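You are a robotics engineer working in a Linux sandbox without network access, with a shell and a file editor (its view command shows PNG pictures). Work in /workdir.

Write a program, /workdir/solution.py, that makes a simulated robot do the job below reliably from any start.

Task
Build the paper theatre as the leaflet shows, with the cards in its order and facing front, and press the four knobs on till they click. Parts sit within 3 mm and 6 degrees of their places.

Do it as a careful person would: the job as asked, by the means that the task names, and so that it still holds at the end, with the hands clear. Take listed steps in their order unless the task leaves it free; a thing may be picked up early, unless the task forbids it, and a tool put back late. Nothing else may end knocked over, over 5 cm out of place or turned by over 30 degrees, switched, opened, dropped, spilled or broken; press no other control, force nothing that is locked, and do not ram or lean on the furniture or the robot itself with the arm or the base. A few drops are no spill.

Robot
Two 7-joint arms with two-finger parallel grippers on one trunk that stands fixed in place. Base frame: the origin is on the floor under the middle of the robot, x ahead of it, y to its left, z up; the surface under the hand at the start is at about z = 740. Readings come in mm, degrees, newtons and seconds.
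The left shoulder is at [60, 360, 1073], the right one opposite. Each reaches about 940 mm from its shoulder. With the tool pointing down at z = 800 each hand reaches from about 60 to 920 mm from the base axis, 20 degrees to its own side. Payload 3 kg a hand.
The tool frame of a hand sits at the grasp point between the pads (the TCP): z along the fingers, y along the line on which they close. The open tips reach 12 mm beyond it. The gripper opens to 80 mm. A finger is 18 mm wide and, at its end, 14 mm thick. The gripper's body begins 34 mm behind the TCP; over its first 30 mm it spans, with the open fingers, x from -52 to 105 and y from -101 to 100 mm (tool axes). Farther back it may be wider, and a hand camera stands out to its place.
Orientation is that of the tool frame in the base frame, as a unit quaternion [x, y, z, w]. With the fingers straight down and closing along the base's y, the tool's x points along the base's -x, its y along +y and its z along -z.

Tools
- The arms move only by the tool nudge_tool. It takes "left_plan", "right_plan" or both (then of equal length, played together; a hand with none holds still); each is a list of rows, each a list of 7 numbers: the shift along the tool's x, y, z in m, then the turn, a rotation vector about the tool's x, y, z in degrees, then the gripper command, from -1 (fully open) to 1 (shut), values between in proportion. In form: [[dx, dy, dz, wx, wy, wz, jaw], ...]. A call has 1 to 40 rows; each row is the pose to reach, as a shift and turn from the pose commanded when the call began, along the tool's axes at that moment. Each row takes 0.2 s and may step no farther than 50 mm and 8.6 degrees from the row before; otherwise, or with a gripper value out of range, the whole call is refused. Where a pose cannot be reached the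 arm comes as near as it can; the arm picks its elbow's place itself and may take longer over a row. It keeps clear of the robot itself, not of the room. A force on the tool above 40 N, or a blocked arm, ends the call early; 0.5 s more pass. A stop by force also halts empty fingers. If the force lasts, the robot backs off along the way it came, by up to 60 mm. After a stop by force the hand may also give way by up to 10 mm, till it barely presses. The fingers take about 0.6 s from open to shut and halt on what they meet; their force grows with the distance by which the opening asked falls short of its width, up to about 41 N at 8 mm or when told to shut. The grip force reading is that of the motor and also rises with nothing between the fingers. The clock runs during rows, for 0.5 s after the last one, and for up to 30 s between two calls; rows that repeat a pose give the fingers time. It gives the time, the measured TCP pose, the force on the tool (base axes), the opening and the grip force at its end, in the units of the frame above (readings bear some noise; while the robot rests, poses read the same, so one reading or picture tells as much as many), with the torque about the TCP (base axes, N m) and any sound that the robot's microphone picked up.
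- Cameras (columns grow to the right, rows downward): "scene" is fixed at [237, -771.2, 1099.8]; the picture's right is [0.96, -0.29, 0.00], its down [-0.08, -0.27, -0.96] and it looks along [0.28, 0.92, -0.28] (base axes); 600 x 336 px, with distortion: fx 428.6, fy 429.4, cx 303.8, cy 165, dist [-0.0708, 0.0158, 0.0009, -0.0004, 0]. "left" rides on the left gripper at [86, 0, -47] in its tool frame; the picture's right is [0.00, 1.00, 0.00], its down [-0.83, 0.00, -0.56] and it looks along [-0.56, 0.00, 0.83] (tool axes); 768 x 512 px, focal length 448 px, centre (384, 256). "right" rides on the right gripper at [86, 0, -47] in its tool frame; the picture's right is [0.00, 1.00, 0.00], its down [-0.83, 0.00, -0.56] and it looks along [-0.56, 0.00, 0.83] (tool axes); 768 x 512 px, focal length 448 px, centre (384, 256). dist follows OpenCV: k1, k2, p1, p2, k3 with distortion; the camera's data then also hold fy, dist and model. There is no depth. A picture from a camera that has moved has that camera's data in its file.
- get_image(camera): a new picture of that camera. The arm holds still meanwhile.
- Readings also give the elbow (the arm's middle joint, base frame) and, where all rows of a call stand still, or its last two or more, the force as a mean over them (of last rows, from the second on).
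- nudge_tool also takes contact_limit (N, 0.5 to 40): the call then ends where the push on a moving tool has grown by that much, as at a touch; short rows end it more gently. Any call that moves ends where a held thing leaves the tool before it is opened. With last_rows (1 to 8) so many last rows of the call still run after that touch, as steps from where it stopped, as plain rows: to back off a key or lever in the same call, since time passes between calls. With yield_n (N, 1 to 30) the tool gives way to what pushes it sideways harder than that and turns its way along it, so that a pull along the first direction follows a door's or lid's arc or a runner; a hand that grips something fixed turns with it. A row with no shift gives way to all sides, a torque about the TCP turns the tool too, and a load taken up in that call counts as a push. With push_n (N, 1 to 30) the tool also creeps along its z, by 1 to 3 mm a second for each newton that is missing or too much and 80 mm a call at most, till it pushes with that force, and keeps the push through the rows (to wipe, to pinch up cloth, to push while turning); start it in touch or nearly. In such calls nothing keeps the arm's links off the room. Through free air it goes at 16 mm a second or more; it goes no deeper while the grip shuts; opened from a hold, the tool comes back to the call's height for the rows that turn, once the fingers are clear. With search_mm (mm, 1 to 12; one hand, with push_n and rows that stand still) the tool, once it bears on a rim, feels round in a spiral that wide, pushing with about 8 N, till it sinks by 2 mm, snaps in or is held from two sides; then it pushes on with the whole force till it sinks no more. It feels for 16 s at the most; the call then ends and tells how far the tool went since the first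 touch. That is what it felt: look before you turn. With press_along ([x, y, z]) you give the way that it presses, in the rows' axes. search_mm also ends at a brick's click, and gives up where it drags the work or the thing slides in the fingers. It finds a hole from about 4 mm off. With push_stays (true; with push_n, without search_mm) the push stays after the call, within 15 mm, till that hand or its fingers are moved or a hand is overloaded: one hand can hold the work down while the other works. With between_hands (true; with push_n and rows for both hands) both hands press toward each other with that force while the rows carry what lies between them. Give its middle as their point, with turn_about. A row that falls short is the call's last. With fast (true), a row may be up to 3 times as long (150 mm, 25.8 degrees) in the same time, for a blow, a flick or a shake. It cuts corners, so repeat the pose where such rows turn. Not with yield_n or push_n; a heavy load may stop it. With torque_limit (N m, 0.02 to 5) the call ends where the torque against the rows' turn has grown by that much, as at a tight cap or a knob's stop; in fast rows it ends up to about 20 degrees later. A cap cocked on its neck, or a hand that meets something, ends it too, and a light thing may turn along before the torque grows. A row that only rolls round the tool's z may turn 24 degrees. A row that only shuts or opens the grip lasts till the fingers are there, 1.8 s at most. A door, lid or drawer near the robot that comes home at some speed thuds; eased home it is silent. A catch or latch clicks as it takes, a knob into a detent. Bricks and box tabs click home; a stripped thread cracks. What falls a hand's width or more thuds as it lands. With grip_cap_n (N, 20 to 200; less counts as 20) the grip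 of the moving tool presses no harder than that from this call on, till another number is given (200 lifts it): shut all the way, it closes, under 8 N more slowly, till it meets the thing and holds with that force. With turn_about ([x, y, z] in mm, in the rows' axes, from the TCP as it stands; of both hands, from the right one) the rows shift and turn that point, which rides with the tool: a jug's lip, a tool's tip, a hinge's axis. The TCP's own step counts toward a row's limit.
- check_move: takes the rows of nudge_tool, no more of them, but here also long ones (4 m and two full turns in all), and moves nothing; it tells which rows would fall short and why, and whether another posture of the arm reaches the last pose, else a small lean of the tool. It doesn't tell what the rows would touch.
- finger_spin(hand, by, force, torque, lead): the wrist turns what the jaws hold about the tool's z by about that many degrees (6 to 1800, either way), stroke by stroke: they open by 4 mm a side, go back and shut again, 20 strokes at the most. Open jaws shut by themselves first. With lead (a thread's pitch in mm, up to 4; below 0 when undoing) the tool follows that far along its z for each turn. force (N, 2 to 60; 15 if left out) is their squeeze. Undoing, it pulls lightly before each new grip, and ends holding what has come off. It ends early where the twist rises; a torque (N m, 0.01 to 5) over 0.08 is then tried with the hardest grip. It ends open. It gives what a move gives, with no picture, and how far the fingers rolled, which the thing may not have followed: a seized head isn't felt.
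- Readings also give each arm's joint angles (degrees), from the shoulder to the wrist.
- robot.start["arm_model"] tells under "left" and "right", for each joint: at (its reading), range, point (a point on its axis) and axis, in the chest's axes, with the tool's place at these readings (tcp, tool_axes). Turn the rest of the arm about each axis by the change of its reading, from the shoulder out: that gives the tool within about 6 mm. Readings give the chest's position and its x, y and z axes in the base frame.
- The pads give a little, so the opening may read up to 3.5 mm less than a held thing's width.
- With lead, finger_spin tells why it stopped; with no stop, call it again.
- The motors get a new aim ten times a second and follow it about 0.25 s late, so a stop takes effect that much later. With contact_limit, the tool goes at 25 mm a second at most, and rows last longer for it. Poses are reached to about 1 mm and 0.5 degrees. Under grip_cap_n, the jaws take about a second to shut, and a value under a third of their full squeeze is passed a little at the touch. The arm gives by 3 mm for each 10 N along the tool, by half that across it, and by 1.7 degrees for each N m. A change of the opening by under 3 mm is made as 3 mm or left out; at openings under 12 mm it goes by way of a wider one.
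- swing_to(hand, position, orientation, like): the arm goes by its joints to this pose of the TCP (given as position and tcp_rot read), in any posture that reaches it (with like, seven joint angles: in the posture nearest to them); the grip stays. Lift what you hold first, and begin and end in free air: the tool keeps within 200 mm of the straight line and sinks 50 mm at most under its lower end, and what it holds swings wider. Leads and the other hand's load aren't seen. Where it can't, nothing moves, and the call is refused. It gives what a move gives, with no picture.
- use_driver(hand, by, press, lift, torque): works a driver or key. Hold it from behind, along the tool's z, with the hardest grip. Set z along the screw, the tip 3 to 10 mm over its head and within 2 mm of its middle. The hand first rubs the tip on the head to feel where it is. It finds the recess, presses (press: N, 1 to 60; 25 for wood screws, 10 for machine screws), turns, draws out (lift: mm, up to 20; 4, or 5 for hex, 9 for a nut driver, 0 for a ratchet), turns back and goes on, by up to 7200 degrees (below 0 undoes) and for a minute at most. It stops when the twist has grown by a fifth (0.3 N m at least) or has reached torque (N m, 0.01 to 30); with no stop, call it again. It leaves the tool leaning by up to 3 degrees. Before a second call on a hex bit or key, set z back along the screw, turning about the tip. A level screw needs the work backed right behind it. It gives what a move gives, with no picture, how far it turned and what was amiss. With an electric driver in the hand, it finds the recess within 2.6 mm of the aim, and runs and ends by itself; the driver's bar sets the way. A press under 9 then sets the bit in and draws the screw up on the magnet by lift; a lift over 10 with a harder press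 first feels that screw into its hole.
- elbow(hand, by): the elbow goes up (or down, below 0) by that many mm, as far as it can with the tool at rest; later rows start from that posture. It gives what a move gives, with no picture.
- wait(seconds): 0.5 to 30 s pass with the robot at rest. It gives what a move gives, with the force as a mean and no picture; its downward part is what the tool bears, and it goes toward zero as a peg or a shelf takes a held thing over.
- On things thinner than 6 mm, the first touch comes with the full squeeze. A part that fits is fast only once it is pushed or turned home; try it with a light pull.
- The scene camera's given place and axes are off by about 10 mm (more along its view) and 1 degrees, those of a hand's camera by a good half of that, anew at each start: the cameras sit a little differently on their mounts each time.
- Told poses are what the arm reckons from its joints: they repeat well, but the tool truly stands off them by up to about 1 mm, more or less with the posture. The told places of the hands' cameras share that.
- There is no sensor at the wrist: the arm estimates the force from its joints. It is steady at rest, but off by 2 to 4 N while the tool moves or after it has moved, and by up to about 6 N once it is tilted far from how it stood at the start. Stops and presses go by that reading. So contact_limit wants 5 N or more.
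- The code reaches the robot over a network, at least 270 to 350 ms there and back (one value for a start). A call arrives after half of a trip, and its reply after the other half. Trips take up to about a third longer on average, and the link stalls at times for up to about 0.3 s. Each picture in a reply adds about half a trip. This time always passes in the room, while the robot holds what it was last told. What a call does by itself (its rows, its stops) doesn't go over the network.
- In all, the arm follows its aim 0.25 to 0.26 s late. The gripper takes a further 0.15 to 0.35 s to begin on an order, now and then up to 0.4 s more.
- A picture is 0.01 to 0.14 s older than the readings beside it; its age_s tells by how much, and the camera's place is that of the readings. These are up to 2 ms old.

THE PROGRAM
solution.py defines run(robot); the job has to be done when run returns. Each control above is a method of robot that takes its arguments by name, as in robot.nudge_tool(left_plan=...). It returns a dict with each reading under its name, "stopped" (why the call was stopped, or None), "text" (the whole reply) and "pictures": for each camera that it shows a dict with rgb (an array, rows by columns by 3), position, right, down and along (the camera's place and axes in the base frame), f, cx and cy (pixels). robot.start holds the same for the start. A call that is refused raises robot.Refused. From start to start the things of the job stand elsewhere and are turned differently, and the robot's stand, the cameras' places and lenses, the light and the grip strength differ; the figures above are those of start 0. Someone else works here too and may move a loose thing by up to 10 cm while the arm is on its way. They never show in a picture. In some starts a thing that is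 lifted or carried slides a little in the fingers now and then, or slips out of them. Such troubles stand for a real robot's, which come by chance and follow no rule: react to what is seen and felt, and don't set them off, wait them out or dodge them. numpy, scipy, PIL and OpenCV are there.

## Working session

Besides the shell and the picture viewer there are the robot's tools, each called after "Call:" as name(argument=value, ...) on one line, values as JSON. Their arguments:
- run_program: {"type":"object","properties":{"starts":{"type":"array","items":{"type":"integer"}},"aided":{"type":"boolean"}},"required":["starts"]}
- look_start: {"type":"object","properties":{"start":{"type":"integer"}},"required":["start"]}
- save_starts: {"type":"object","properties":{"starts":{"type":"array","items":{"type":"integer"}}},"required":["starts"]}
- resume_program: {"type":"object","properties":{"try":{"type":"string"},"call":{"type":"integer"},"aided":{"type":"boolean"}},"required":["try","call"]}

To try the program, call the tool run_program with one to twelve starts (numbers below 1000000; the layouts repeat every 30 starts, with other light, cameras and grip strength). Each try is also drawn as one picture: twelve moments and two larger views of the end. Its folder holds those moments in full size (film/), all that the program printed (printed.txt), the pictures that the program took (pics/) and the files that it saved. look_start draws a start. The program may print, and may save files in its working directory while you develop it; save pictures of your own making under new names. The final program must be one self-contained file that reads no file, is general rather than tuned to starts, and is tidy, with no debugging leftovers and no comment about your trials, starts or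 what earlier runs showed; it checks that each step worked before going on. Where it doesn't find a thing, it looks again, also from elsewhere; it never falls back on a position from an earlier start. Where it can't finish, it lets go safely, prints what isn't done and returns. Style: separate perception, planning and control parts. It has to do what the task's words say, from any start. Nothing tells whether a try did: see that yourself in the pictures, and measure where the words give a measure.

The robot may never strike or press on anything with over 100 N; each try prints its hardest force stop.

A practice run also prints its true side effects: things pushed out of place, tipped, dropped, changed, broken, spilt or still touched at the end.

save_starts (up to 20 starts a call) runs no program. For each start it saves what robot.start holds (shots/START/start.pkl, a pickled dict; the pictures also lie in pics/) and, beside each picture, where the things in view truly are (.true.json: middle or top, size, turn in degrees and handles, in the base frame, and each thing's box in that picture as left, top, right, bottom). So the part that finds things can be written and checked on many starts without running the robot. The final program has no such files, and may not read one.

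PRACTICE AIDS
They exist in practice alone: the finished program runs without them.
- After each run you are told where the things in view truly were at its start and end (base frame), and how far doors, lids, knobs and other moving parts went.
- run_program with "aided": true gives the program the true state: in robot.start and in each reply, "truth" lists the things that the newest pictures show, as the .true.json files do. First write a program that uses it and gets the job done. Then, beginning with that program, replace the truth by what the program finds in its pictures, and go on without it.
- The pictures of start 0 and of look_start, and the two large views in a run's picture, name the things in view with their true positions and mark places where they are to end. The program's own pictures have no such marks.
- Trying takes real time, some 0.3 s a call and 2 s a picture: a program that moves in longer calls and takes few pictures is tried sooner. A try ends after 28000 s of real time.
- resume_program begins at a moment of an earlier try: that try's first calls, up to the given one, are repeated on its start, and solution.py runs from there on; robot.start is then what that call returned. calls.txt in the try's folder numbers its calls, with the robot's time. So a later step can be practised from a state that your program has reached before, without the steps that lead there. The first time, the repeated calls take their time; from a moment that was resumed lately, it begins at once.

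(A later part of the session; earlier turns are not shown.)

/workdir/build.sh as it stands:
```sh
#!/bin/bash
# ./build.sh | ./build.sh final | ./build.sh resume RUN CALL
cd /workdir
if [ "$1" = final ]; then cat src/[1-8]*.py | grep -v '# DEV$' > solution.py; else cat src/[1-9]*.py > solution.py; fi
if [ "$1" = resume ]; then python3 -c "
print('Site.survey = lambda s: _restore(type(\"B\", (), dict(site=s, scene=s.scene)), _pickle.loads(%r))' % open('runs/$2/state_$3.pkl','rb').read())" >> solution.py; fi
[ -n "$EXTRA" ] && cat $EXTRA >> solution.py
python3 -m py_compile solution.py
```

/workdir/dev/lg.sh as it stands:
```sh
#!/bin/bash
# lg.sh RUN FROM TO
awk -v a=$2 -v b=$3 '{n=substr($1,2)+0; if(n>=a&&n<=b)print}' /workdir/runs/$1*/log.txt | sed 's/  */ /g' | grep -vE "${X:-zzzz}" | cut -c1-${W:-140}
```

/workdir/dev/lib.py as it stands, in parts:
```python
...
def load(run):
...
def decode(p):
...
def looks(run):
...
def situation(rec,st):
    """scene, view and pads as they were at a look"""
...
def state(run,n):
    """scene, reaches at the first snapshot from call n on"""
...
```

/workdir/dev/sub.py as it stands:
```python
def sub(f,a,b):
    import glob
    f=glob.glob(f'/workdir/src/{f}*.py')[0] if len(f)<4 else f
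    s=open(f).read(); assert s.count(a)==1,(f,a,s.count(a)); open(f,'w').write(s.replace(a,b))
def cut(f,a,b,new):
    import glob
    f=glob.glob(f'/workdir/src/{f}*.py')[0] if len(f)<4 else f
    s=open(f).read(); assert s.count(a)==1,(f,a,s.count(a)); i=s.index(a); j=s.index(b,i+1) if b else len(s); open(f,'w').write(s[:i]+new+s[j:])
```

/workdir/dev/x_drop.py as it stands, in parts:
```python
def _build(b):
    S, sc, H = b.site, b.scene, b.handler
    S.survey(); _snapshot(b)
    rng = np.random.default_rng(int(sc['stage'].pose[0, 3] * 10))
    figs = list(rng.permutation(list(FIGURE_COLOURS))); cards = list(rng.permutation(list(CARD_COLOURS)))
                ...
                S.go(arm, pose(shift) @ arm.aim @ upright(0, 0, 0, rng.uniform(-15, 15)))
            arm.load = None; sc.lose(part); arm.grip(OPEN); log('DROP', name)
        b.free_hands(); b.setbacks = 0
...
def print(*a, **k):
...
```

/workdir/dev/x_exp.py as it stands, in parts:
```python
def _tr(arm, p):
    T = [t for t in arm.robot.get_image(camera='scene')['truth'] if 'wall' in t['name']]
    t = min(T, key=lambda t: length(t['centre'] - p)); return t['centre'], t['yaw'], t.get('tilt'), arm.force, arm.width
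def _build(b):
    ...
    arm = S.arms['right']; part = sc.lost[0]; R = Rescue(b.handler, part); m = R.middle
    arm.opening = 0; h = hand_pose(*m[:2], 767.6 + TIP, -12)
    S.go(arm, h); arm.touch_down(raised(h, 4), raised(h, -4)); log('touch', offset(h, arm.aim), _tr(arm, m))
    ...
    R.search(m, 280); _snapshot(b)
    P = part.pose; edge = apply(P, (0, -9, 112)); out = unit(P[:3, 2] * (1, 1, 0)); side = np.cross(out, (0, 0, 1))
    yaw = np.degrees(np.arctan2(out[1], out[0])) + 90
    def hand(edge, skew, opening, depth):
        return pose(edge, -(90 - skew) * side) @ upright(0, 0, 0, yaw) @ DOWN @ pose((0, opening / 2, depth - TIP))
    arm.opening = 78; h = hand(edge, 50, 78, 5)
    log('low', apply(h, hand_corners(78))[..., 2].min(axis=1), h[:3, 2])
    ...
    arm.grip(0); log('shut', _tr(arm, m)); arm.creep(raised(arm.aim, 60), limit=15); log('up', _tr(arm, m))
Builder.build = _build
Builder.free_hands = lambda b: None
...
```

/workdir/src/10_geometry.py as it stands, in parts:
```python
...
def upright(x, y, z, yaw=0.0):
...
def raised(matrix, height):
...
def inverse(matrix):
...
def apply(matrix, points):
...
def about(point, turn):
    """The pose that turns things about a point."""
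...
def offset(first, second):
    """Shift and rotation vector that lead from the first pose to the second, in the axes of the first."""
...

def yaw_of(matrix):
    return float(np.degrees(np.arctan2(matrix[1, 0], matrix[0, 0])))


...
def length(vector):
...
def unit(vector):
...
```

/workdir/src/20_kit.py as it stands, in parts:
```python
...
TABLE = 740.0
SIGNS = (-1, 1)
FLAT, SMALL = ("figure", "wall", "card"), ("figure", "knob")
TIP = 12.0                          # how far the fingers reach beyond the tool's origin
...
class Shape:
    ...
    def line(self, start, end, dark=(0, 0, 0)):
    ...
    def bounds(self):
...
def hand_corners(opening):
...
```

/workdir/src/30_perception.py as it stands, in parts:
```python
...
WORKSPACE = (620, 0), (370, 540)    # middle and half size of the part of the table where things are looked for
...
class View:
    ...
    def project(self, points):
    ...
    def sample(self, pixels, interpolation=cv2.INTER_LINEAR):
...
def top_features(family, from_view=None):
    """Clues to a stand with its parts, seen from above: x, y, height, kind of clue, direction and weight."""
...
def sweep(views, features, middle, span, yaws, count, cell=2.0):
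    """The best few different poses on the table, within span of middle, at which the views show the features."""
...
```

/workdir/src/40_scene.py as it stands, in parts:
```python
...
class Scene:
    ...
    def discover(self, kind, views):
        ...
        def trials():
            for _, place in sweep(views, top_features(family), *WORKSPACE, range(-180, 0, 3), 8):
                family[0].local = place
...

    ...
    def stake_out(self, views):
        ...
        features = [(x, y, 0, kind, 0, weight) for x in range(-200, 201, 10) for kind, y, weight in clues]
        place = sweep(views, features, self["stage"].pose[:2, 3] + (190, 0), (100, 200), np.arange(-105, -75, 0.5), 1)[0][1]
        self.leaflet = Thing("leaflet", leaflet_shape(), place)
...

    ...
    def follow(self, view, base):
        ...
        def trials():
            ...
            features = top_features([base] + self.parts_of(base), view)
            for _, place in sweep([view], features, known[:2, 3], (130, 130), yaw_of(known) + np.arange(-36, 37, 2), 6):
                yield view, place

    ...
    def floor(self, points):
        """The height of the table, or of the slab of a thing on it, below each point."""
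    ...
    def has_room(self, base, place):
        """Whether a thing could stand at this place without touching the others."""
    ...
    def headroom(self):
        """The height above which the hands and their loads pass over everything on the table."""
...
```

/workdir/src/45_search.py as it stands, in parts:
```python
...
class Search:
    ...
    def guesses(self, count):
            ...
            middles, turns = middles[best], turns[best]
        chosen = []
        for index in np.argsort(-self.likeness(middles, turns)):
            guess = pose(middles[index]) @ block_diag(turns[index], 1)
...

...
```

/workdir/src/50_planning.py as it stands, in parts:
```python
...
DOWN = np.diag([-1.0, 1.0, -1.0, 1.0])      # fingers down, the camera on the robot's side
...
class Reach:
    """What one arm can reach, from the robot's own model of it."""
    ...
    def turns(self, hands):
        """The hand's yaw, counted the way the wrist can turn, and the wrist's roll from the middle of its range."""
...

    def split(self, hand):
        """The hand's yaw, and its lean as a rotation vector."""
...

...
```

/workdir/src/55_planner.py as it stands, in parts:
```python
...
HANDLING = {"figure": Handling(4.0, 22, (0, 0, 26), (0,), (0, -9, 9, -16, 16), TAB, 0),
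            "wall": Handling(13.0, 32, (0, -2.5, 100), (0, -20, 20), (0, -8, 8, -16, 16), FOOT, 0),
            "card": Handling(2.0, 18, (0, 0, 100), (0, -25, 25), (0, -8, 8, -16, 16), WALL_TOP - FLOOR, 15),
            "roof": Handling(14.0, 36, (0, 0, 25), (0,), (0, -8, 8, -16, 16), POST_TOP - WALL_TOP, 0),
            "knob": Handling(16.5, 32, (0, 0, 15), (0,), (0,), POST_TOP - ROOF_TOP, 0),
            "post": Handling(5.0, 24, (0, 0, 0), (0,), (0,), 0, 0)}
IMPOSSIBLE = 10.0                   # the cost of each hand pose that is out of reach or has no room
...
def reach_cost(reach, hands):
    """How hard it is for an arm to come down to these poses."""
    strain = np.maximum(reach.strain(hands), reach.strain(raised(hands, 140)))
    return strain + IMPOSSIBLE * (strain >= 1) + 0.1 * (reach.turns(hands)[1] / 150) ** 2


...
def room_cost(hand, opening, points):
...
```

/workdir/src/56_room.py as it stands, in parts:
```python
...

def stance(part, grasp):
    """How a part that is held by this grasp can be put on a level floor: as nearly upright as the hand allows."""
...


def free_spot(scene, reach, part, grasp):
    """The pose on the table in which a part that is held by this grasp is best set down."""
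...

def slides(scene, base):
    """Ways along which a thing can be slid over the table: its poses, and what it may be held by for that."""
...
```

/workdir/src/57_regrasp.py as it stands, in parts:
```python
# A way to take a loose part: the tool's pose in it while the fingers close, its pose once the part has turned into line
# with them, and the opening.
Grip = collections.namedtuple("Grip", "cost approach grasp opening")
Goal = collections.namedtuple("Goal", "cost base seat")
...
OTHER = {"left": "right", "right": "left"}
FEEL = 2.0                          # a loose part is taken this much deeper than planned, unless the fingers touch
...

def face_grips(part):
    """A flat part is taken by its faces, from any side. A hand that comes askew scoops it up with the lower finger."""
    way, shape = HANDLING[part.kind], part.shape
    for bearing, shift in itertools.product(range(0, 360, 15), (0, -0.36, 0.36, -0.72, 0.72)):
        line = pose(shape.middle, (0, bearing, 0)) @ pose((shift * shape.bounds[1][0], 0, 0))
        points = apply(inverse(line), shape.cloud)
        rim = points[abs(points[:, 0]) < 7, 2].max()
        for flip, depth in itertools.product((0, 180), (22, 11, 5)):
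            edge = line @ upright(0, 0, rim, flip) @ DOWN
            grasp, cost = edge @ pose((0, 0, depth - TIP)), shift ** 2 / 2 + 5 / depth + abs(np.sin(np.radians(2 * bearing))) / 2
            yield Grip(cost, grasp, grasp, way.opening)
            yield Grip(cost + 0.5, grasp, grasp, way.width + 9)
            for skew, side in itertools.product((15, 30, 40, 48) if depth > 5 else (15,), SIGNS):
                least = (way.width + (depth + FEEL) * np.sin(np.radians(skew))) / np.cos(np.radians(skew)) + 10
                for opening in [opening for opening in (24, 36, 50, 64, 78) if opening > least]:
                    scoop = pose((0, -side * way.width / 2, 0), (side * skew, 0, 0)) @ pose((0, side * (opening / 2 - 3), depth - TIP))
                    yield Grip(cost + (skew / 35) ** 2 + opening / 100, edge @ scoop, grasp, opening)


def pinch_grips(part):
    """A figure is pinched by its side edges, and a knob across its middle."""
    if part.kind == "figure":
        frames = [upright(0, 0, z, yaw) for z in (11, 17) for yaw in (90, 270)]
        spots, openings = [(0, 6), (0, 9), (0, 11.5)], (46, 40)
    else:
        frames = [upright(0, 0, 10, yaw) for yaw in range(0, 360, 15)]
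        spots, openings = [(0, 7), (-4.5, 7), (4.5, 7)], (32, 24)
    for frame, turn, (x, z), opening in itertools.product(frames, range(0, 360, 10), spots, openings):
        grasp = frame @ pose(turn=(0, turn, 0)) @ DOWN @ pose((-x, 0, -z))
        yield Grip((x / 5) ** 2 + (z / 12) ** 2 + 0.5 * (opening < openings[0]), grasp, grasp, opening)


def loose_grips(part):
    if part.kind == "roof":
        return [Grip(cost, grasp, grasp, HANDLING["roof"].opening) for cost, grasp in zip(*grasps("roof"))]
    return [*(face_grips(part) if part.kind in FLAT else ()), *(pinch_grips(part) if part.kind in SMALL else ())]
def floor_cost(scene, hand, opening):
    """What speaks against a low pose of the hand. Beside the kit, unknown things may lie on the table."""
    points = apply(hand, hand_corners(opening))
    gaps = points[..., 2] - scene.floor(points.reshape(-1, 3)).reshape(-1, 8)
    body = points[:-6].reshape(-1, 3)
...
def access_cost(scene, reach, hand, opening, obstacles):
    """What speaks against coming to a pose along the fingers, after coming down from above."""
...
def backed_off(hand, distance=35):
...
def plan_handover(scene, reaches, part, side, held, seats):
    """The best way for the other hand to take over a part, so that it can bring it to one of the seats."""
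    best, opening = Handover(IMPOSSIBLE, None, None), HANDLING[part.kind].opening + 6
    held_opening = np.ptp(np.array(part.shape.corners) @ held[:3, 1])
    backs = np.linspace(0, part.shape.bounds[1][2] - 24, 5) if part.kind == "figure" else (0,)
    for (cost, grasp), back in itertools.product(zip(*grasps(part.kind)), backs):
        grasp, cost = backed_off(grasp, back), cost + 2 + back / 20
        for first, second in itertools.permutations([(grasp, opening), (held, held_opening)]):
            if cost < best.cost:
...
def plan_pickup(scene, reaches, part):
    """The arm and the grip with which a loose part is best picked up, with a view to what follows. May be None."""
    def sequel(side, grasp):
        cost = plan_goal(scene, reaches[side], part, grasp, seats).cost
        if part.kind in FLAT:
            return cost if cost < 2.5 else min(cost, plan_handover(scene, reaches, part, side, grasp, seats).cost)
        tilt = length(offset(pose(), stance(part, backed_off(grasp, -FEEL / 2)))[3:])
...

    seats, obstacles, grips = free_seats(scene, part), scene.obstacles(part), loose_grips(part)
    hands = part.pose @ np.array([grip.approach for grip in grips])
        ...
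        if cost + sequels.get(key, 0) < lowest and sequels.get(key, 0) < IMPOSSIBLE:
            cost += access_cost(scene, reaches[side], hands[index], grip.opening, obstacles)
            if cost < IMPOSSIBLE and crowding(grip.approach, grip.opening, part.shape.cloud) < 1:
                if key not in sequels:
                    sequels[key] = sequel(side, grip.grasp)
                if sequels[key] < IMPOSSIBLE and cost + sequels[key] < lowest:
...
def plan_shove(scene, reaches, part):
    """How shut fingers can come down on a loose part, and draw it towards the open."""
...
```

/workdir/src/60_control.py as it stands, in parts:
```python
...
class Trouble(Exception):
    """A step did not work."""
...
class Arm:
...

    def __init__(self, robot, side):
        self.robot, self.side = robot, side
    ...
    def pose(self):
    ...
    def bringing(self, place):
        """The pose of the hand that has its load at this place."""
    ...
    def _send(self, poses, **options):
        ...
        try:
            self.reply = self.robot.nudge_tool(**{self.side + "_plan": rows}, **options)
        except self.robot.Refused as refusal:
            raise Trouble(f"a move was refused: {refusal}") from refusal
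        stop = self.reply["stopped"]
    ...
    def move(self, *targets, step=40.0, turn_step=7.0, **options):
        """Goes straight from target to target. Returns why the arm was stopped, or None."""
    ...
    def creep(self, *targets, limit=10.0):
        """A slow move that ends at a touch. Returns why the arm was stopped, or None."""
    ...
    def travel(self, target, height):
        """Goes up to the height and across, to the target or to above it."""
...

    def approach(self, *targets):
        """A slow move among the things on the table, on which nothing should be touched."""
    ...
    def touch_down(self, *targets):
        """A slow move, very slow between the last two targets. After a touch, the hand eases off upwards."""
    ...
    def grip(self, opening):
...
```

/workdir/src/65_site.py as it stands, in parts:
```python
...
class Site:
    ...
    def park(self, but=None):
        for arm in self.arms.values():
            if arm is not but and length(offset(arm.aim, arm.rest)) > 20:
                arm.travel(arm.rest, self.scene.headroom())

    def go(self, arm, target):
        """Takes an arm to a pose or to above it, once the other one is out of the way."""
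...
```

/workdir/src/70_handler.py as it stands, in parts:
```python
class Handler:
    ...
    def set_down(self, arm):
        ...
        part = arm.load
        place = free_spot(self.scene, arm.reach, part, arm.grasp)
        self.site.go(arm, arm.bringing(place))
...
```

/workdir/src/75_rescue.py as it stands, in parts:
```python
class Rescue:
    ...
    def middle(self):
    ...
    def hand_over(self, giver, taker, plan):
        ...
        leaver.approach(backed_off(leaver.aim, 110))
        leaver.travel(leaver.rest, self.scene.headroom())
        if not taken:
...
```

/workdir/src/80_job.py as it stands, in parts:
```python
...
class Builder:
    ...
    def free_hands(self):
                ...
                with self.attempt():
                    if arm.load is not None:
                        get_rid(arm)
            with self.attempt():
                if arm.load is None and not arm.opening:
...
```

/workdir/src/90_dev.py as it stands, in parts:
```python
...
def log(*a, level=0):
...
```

```bash
cd /workdir/dev; python3 -c "
from lib import *
r=load('027_start12'); m=r[0][2]['arm_model']; print(m['left']['range'],m['right']['range']); print(m['left']['at'],m['left']['point'],m['left']['axis'],m['left']['tcp']); R=Reach('left',r[0][2]); print(R.full_length,R.tool_length,R.wrist_offset)
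for run in ('027_start12','027_start3','020_start148','018_start143'):
  r=load(run); out=[]
  for i,(n,kw,d) in enumerate(r):
    for s in OTHER:
      if s+'_plan' in kw and abs(d[s+'_position'][0]-380)<5 and abs(abs(d[s+'_position'][1])-560)<5: out.append((s[0],*np.round(np.array(d[s+'_joint angles'])/10).astype(int).tolist()))
  print(run,[(k,v) for k,v in collections.Counter(' '.join(map(str,o)) for o in out).items()])
"
```

```text
[[-164.0, 164.0], [-99.0, 99.0], [-164.0, 164.0], [6.0, 174.0], [-164.0, 164.0], [-33.0, 179.0], [-209.0, 119.0]] [[-164.0, 164.0], [-99.0, 99.0], [-164.0, 164.0], [6.0, 174.0], [-164.0, 164.0], [-33.0, 179.0], [-209.0, 119.0]]
[5.78, -14.83, 8.25, 137.59, 2.51, 57.09, 12.38] [[60.0, 360.0, 0.0], [60.0, 360.0, 0.0], [-20.5, 368.1, 305.5], [56.9, 348.4, 326.4], [414.8, 266.0, 187.1], [414.8, 266.0, 187.1], [500.7, 247.1, 80.1]] [[0.0, 0.0, -1.0], [0.1007, 0.9949, 0.0], [0.2546, -0.0258, -0.9667], [0.2377, 0.9706, 0.0367], [-0.8202, 0.1803, 0.543], [0.2147, 0.9767, 0.0], [-0.0004, 0.0001, 1.0]] [500.8, 247.1, -19.9]
719.4141802455063 207.03629 87.9669932981696
027_start12 [('r -1 -3 -2 15 -1 6 -2', 1), ('l -3 -3 0 15 0 6 -3', 1), ('r -3 -3 0 15 0 6 -3', 5), ('l -4 -3 0 15 0 6 -3', 1), ('l -1 -3 -2 15 -1 6 -2', 1), ('l 1 -4 -4 15 -2 6 -1', 1), ('l 2 -4 -5 15 -3 7 -1', 1), ('r -3 -3 -1 15 0 6 -3', 1), ('l 3 -6 -6 15 -4 8 1', 1), ('r 0 -3 -3 15 -2 6 -2', 4), ('l 5 -8 -6 14 -6 10 2', 4), ('r 0 -4 -3 15 -2 6 -1', 1), ('l 4 -7 -6 14 -5 9 1', 1), ('r 1 -4 -4 15 -2 6 -1', 3), ('l 4 -6 -6 15 -5 8 1', 2), ('r 11 4 -14 15 2 6 -5', 2)]
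027_start3 [('r -1 -3 -2 15 -1 6 -2', 1), ('l -4 -3 1 15 0 6 -3', 1), ('r -15 5 13 15 -4 8 0', 4), ('l -4 -3 1 15 1 6 -4', 5), ('r -14 7 12 14 -5 9 1', 1), ('r -14 6 12 14 -5 9 1', 1), ('l -15 5 13 15 -4 8 0', 1), ('l -14 6 12 15 -5 8 1', 1), ('r -15 5 12 15 -4 8 0', 3), ('l -9 -5 5 15 4 7 -6', 2), ('l -9 -5 5 15 4 7 -7', 1)]
020_start148 [('r -1 -3 -2 15 -1 6 -2', 3), ('l -3 -3 0 15 0 6 -3', 3), ('r 0 -3 -3 15 -2 6 -2', 3), ('l -2 -3 -1 15 0 6 -3', 1), ('l -2 -3 -1 15 -1 6 -3', 1), ('l -1 -3 -2 15 -1 6 -2', 1)]
018_start143 [('r 0 -4 -3 15 -2 6 -1', 1), ('l -5 -3 1 15 1 6 -4', 2), ('r -3 -3 0 15 0 6 -3', 1), ('r -3 -3 -1 15 0 6 -3', 1), ('l -2 -3 -1 15 0 6 -3', 1), ('r -2 -3 -1 15 -1 6 -3', 1), ('l 2 -4 -5 15 -3 7 -1', 1)]
```

```bash
cd /workdir/dev; python3 - <<'EOF'
from lib import *
rec=load('024*'); L=looks('024_start141'); sc,v,_=situation(rec,L[19]); v.rgb=decode(rec[19][2]['pictures']['right'])['rgb'].astype(np.float32)
w=rec[18][2]['right_width']; k=14
ys=np.arange(-w/2-26,-w/2+10,1/k); zs=np.arange(-16,20,1/k)
g=np.stack(np.broadcast_arrays(9.0,ys[None,:],zs[:,None]),-1)
im=v.sample(v.project(apply(v.hand,g)),cv2.INTER_CUBIC); im=(255*(im.clip(0,255)/255)**.55).astype(np.uint8)[:,:,::-1].copy()
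for z in (0,12): cv2.line(im,(0,int((z+16)*k)),(30,int((z+16)*k)),(0,0,255),1); cv2.line(im,(470,int((z+16)*k)),(504,int((z+16)*k)),(0,0,255),1)
for y in (26,26-14): cv2.line(im,(y*k,470),(y*k,504),(0,0,255),1)
cv2.imwrite('/tmp/m.png',im)
EOF
```

```text
(no output)
```

View /tmp/m.png

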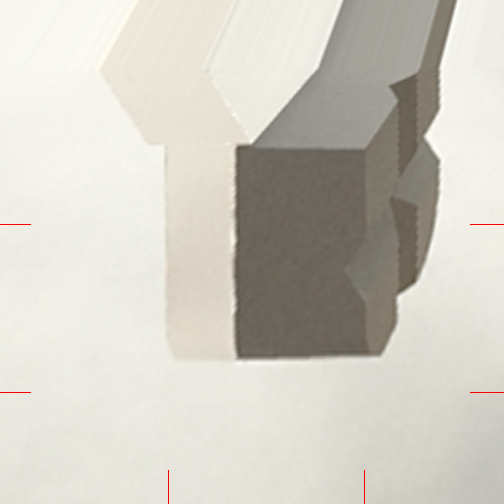

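```bash
cd /workdir
python3 - <<'EOF'
s=open('dev/x_exp.py').read()
i=s.index("    arm.opening = 0; h = hand_pose"); j=s.index("    P = part.pose; edge")
s=s[:i]+s[j:]
i=s.index("    arm.opening = 78; h"); j=s.index("Builder.build")
s=s[:i]+'''    arm.opening = 78; h = hand(edge, 57, 78, 8.7); o = pose(8 * out)
    S.go(arm, o @ h); arm.touch_down(o @ raised(h, 3), o @ raised(h, -2)); dz = arm.aim[2, 3] - h[2, 3]; log('down', dz, arm.force)
    dz = max(dz, -0.7); arm.creep(o @ raised(h, dz), pose(-4 * out) @ raised(h, dz)); log('in', _tr(arm, m))
    pivot = edge - 102 * out
    for a in (2, 4, 7, 10, 14, 18, 24):
        e = apply(about(pivot, a * side), edge) - (4 + a / 3) * out
        arm.creep(hand(e, 57 - a, 78, 8.7)); log(a, _tr(arm, m))
    for o in (60, 42, 24):
        arm.opening = o; arm.move(arm.aim); log(o, _tr(arm, m))
    arm.grip(0); log('shut', _tr(arm, m)); arm.creep(raised(arm.aim, 60), limit=15); log('up', _tr(arm, m))
'''+s[j:]
s=s.replace("camera='scene'","camera='right'").replace("'wall' in t['name']","'side wall' in t['name']").replace(", arm.force, arm.width",", arm.width")
open('dev/x_exp.py','w').write(s)
EOF
EXTRA=dev/x_exp.py ./build.sh resume 026_start141 16; sed -n '192,194p' runs/026_start141/calls.txt
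```

```text
192 402.8 s nudge_tool
193 403.1 s get_image
194 415.7 s nudge_tool
```

Call:
resume_program(try="026_start141", call=193, aided=true)

```text
start 141: the program ran to its end; ended at 448 s after 29 calls; force stops 0; side effects: none; picture: runs/028_start141/film.png
truly, at the start (base frame, mm): theatre stage middle [523.0, -60.0, 809.0], turned 104.0 degrees; side wall middle [622.0, -301.0, 801.0], turned -98.0 degrees; side wall middle [613.0, -370.0, 801.0], turned 82.0 degrees; sky card middle [607.0, 178.0, 795.0], turned -83.0 degrees; cloud card middle [402.0, 151.0, 795.0], turned -83.0 degrees; mountain card middle [525.0, 167.0, 795.0], turned -83.0 degrees; hill card middle [360.0, 146.0, 795.0], turned -83.0 degrees; lake card middle [485.0, 162.0, 795.0], turned -83.0 degrees; meadow card middle [565.0, 172.0, 795.0], turned -83.0 degrees; curtain card middle [444.0, 156.0, 795.0], turned -83.0 degrees; theatre roof middle [458.0, -305.0, 760.0], turned -90.0 degrees; tree figure middle [364.0, -138.0, 771.0], turned -98.0 degrees; house figure middle [380.0, -29.0, 767.0], turned -98.0 degrees; boat figure middle [372.0, -84.0, 769.0], turned -98.0 degrees; roof knob middle [357.0, -214.0, 759.0], turned -88.0 degrees; roof knob middle [359.0, -259.0, 759.0], turned -88.0 degrees
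truly, at the end (base frame, mm): theatre stage middle [523.0, -59.0, 809.0], turned 104.0 degrees; side wall middle [619.0, -365.0, 761.0], turned 82.0 degrees; side wall middle [525.0, -129.0, 804.0], turned 104.0 degrees; sky card middle [607.0, 178.0, 795.0], turned -83.0 degrees; mountain card middle [525.0, 167.0, 795.0], turned -83.0 degrees; meadow card middle [565.0, 172.0, 795.0], turned -83.0 degrees; theatre roof middle [458.0, -305.0, 760.0], turned -90.0 degrees; tree figure middle [596.0, -94.0, 775.0], turned -76.0 degrees; roof knob middle [357.0, -214.0, 759.0], turned -88.0 degrees; roof knob middle [359.0, -259.0, 759.0], turned -88.0 degrees; roof knob middle [361.0, -304.0, 759.0], turned -88.0 degrees; roof knob middle [363.0, -349.0, 759.0], turned -88.0 degrees; wall holder middle [625.0, -329.0, 747.0], turned -99.0 degrees; colour chart middle [655.0, -585.0, 765.0], turned -90.0 degrees; chart holder middle [655.0, -585.0, 747.0], turned -90.0 degrees; blue brush pen middle [425.0, -483.0, 759.0], turned -91.0 degrees
Not done: wall, sky, cloud, mountain, hill, lake, meadow, curtain, roof, knob, knob, knob, knob
real 35 cpu 1
```

```bash
cd /workdir; W=220 X="follow|then" dev/lg.sh 028 0 200
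```

```text
[3] down 1.0714285714285552 [ 0.4 -0.1 2.8]
[5] in ([617.0, -376.0, 761.0], 80.0, 90, 79.9)
[7] 2 ([617.0, -374.0, 761.0], 79.0, 90, 79.9)
[9] 4 ([618.0, -370.0, 761.0], 79.0, 90, 79.9)
[11] 7 ([618.0, -368.0, 761.0], 82.0, 90, 79.9)
[13] 10 ([618.0, -366.0, 761.0], 82.0, 90, 79.9)
[15] 14 ([619.0, -365.0, 761.0], 82.0, 90, 79.9)
[17] 18 ([619.0, -365.0, 761.0], 82.0, 90, 79.9)
[19] 24 ([619.0, -365.0, 761.0], 82.0, 90, 79.9)
[21] 60 ([619.0, -365.0, 761.0], 82.0, 90, 59.9)
[23] 42 ([619.0, -365.0, 761.0], 82.0, 90, 41.8)
[25] 24 ([619.0, -365.0, 761.0], 82.0, 90, 24.1)
[27] shut ([619.0, -365.0, 761.0], 82.0, 90, 0.0)
[29] up ([619.0, -365.0, 761.0], 82.0, 90, 0.0)
```

```bash
cd /workdir/dev
cat > /tmp/e.py <<'EOF'
from sub import *
cut('57','def face_grips','def loose_grips','''def face_grips(part):
    """A flat part is taken by its faces, from any side. If the hand comes askew, the part turns into line later."""
    way, shape = HANDLING[part.kind], part.shape
    for bearing, shift in itertools.product(range(0, 360, 15), (0, -0.4, 0.4, -0.78, 0.78)):
        line = pose(shape.middle, (0, bearing, 0)) @ pose((shift * shape.bounds[1][0], 0, 0))
        points = apply(inverse(line), shape.cloud)
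        rim = points[abs(points[:, 0]) < 7, 2].max()
        for flip, depth, skew in itertools.product((0, 180), (22, 12, 6), (0, -15, 15, -28, 28, -36, 36, -42, 42)):
            edge, sink = line @ upright(0, 0, rim, flip) @ DOWN, pose((0, 0, depth - TIP))
            cost = shift ** 2 / 2 + 5 / depth + abs(np.sin(np.radians(2 * bearing))) / 2 + (skew / 35) ** 2
            span = (way.width + (depth + FEEL) * abs(np.sin(np.radians(skew)))) / np.cos(np.radians(skew))
            side = np.copysign(0.5, skew)
            approach = edge @ pose((0, -side * way.width, 0), (skew, 0, 0)) @ pose((0, side * span, 0)) @ sink
            yield from (Grip(cost + 8 / spare, approach, edge @ sink, span, span + spare) for spare in (17, 8))


def pinch_grips(part):
    """A figure is pinched by its edges, across or lengthwise, and a knob across its middle."""
    if part.kind == "figure":
        frames = [upright(0, 0, z, 90 * sign) for z in (11, 17) for sign in SIGNS]
        frames += [pose(part.shape.middle, (90 * sign, 0, 0)) for sign in SIGNS]
        spots = [(0, 6), (0, 9), (0, 11.5)]
    else:
        frames, spots = [upright(0, 0, 10, yaw) for yaw in range(0, 360, 15)], [(0, 7), (-4.5, 7), (4.5, 7)]
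    for frame, turn, (x, z), spare in itertools.product(frames, range(0, 360, 10), spots, (14, 6)):
        grasp = frame @ pose(turn=(0, turn, 0)) @ DOWN @ pose((-x, 0, -z))
        yield Grip((x / 5) ** 2 + (z / 12) ** 2 + 5 / spare, grasp, grasp, span_of(part, grasp), span_of(part, grasp) + spare)


''')
sub('57','''# with them, and the opening.
Grip = collections.namedtuple("Grip", "cost approach grasp opening")''','''# with them, the opening at which they meet it, and the one with which they come.
Grip = collections.namedtuple("Grip", "cost approach grasp span opening")''')
sub('57','''Grip(cost, grasp, grasp, HANDLING["roof"].opening)''','''Grip(cost, grasp, grasp, *HANDLING["roof"][:2])''')
sub('57','''    held_opening = np.ptp(np.array(part.shape.corners) @ held[:3, 1])
''','')
sub('57','(held, held_opening)','(held, span_of(part, held))')
sub('57','''hand_corners(opening))
    gaps''','''hand_corners(round(opening)))
    gaps''')
cut('57','''        if part.kind in FLAT:
            return cost if''','''    seats, obstacles, grips''','''        if part.kind in FLAT and cost > 2.5:
            cost = min(cost, plan_handover(scene, reaches, part, side, grasp, seats).cost)
        if part.kind == "knob":
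            tilt = length(offset(pose(), stance(part, backed_off(grasp, -FEEL / 2)))[3:])
            cost = min(cost, 1.5 + (tilt / 22) ** 2, 5 + tilt / 60)
        return min(cost, 9) if part.kind == "figure" else cost      # small parts can be set down in a better way

''')
sub('57','''            cost += access_cost(scene, reaches[side], hands[index], grip.opening, obstacles)
''','''            cost += access_cost(scene, reaches[side], hands[index], grip.opening, obstacles)
            if cost < IMPOSSIBLE:
                cost += room_cost(backed_off(hands[index], -FEEL), grip.span, obstacles)
''')
cut('56','def stance','def slides','''def span_of(part, grasp):
    return np.ptp(np.array(part.shape.corners) @ grasp[:3, 1])


def stance(part, grasp):
    """How a part that is held by this grasp can be put on a level floor.

    A flat part goes down as it hangs in an upright hand, and any other as nearly upright as the hand allows.
    """
    hand = apply(grasp, hand_corners(round(span_of(part, grasp) + 12)))
    for tilt in sorted(range(-180, 180, 3), key=abs):
        place = DOWN @ inverse(grasp) if part.kind in FLAT else pose(turn=tilt * grasp[:3, 1])
        place = raised(place, -apply(place, part.shape.corners)[:, 2].min())
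        heights = apply(place, hand)[..., 2]
        if part.kind in FLAT or heights[:-6].min() > 7 and heights[-6:].min() > -1:
            return place
    return pose()


def free_spots(scene, reach, part, grasp):
    """Different poses on the table, the best first, in which a part that is held by this grasp can be set down."""
    standing, obstacles = stance(part, grasp), scene.obstacles(part)
    margin = part.shape.bounds[1][2] + 25           # should it topple, it stays on the table
    xs, ys = (np.arange(low + margin, high - margin, 20) for low, high in zip(*scene.field))
    spots = np.array([upright(x, y, TABLE, yaw) for x in xs for y in ys for yaw in range(0, 360, 45)])
    costs = reach_cost(reach, spots @ standing @ grasp)
    for height, room in ((0, 60), (40, 125)):
        costs += room / KDTree(obstacles[obstacles[:, 2] >= TABLE + height, :2]).query(spots[:, :2, 3])[0].clip(1, room)
    options = ((cost + access_cost(scene, reach, spot @ standing @ grasp, span_of(part, grasp) + 12, obstacles), spot @ standing)
               for cost, spot in zip(np.sort(costs), spots[np.argsort(costs)]) if scene.has_room(part, spot))
    return distinct([place for _, place in sorted(itertools.islice(options, 300), key=operator.itemgetter(0))], 3, 60)


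''')
sub('10','''def yaw_of(''','''def distinct(poses, count, gap):
    """The first few of the poses that differ from one another by more than the gap."""
    chosen = []
    for matrix in poses:
        if len(chosen) < count and all(length(offset(other, matrix)) > gap for other in chosen):
            chosen.append(matrix)
    return chosen


def yaw_of(''')
cut('30','''    chosen = []
    for score, place in sorted(peaks''','',"""    return distinct([place for _, place in sorted(peaks, key=lambda peak: -peak[0])], count, 10)


""")
sub('40','[place for _, place in sweep([view], top_features([stage]), *WORKSPACE, range(0, 360, 3), 3)] \\\n                if fresh','sweep([view], top_features([stage]), *WORKSPACE, range(0, 360, 3), 3) if fresh')
sub('40','for _, place in sweep(views, top_features(family)','for place in sweep(views, top_features(family)')
sub('40','0.5), 1)[0][1]','0.5), 1)[0]')
sub('40','for _, place in sweep([view], features','for place in sweep([view], features')
cut('70','''        place = free_spot(''','''        arm.load = None''','''        for place in free_spots(self.scene, arm.reach, part, arm.grasp):
            self.site.go(arm, arm.bringing(place))
            arm.touch_down(*[arm.bringing(raised(place, height)) for height in (4, -6)])
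            log("   SET DOWN", place[:3, 3], place[2, :3], offset(place, part.pose), arm.force)  # DEV
            if part.pose[2, 3] < place[2, 3] + 12:
                break
        else:
            raise Trouble(f"there is no place to set the {part.name} down")
''')
sub('55','''    return strain + IMPOSSIBLE * (strain >= 1) + 0.1 * (reach.turns(hands)[1] / 150) ** 2''','''    return strain + IMPOSSIBLE * (strain >= 1) + 0.1 * (reach.turns(hands)[1] / 150) ** 2 + 4 * reach.overbend(hands)''')
sub('50','''    def split(self''','''    def overbend(self, hands):
        """How much more the fingers point away from the shoulder than the wrist allows with ease at that distance."""
        ray = hands[..., :2, 3] - self.shoulder[:2]
        return ((unit(ray) * hands[..., :2, 2]).sum(axis=-1) - np.maximum(0.3, (length(ray) - 400) / 500)).clip(0)

    def split(self''')
sub('60','''        try:
            self.reply = self.robot.nudge_tool(**{self.side + "_plan": rows}, **options)
''','''        return self._command(poses, self.robot.nudge_tool, **{self.side + "_plan": rows}, **options)

    def _command(self, poses, control, **arguments):
        try:
            self.reply = control(**arguments)
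''')
sub('60','''    def approach(self''','''    def park(self, height):
        """Goes out of the way. If the arm has wound itself into an odd posture, it unwinds there."""
        if length(offset(self.aim, self.rest)) > 20:
            self.travel(self.rest, height)
            joints = self.side + "_joint angles"
            if abs(self.reply[joints][2] - self.robot.start[joints][2]) > 45:
                log("   UNWIND", self.side, np.array(self.reply[joints]))  # DEV
                self._command([self.rest], self.robot.swing_to, hand=self.side, position=self.rest[:3, 3].tolist(),
                              orientation=Rotation.from_matrix(self.rest[:3, :3]).as_quat().tolist(), like=self.POSTURE)
                log("   unwound", np.array(self.reply[joints]), offset(self.aim, self.pose))  # DEV

    def approach(self''')
sub('60','''abs(self.reply[joints][2] - self.robot.start[joints][2]) > 45:''','''abs(np.subtract(self.reply[joints], self.POSTURE)).max() > 50:''')
sub('60','''    def __init__(self, robot, side):''','''    POSTURE = [-30, -30, 0, 150, 0, 60, -30]    # the joints' angles at rest, with the elbow up

    def __init__(self, robot, side):''')
sub('65','''            if arm is not but and length(offset(arm.aim, arm.rest)) > 20:
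                arm.travel(arm.rest, self.scene.headroom())''','''            if arm is not but:
                arm.park(self.scene.headroom())''')
sub('75','''leaver.travel(leaver.rest, self.scene.headroom())''','''leaver.park(self.scene.headroom())''')
sub('80','''                    if arm.load is not None:
                        get_rid(arm)''','''                    if arm.load is not None:
                        arm.park(self.scene.headroom())
                        get_rid(arm)''')
EOF
grep -q span_of ../src/56_room.py || PYTHONPATH=. python3 /tmp/e.py
cat > t41.py <<'EOF'
from lib import *
for run,n,k in (('027_start12',130,'figure'),('027_start3',305,'figure'),('027_start9',100,'figure'),('027_start3',166,'knob')):
    sc,R=state(run,n); part=[p for p in sc.lost if p.kind==k][0]; t=time.time(); r=plan_pickup(sc,R,part)
    if r:
        S=free_spots(sc,R[r[0]],part,r[1].grasp); print([s[:2,3] for s in S],(S[0]@r[1].grasp)[:3,2],round(time.time()-t)); part.local=S[0]
        if k=='figure': plan_pickup(sc,R,part)
    else: plan_shove(sc,R,part)
EOF
python3 t41.py
```

```text
[0]    pickup 10.29 ('left', array([ -0.  , -11.5 , -11.  , -69.28,  69.28,  69.28]), 0, np.float64(46.0))
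[array([458.37, 104.62]), array([473.92, 104.62]), array([493.92, 120.18])] [ 0. -0. -1.] 4
[0]    pickup 5.56 ('right', array([  0.  , -11.5 , -11.  , -69.28, -69.28, -69.28]), 0, np.float64(46.0))
[0]    pickup 20.0 None
[0]    shove 10.0 None [-6.6  37.42  0.  ]
[0]    pickup 20.0 None
[0]    shove 10.0 None [15.32 12.86  0.  ]
[0]    pickup 20.0 None
[0]    shove 0.0 left [-10.    17.32   0.  ]
```

```bash
cd /workdir && ls && wc -l src/* && cat build.sh
```

```text
__pycache__
bak
build.sh
dev
pics
runs
shots
solution.py
src
start0
summ.py
    96 src/10_geometry.py
   284 src/20_kit.py
   360 src/30_perception.py
   311 src/40_scene.py
   181 src/45_search.py
    77 src/50_planning.py
   126 src/55_planner.py
   107 src/56_room.py
   179 src/57_regrasp.py
   197 src/60_control.py
    89 src/65_site.py
   146 src/68_fitting.py
    95 src/70_handler.py
   143 src/75_rescue.py
    79 src/80_job.py
    55 src/90_dev.py
  2525 total
#!/bin/bash
# ./build.sh | ./build.sh final | ./build.sh resume RUN CALL
cd /workdir
if [ "$1" = final ]; then cat src/[1-8]*.py | grep -v '# DEV$' > solution.py; else cat src/[1-9]*.py > solution.py; fi
if [ "$1" = resume ]; then python3 -c "
print('Site.survey = lambda s: _restore(type(\"B\", (), dict(site=s, scene=s.scene)), _pickle.loads(%r))' % open('runs/$2/state_$3.pkl','rb').read())" >> solution.py; fi
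[ -n "$EXTRA" ] && cat $EXTRA >> solution.py
python3 -m py_compile solution.py
```

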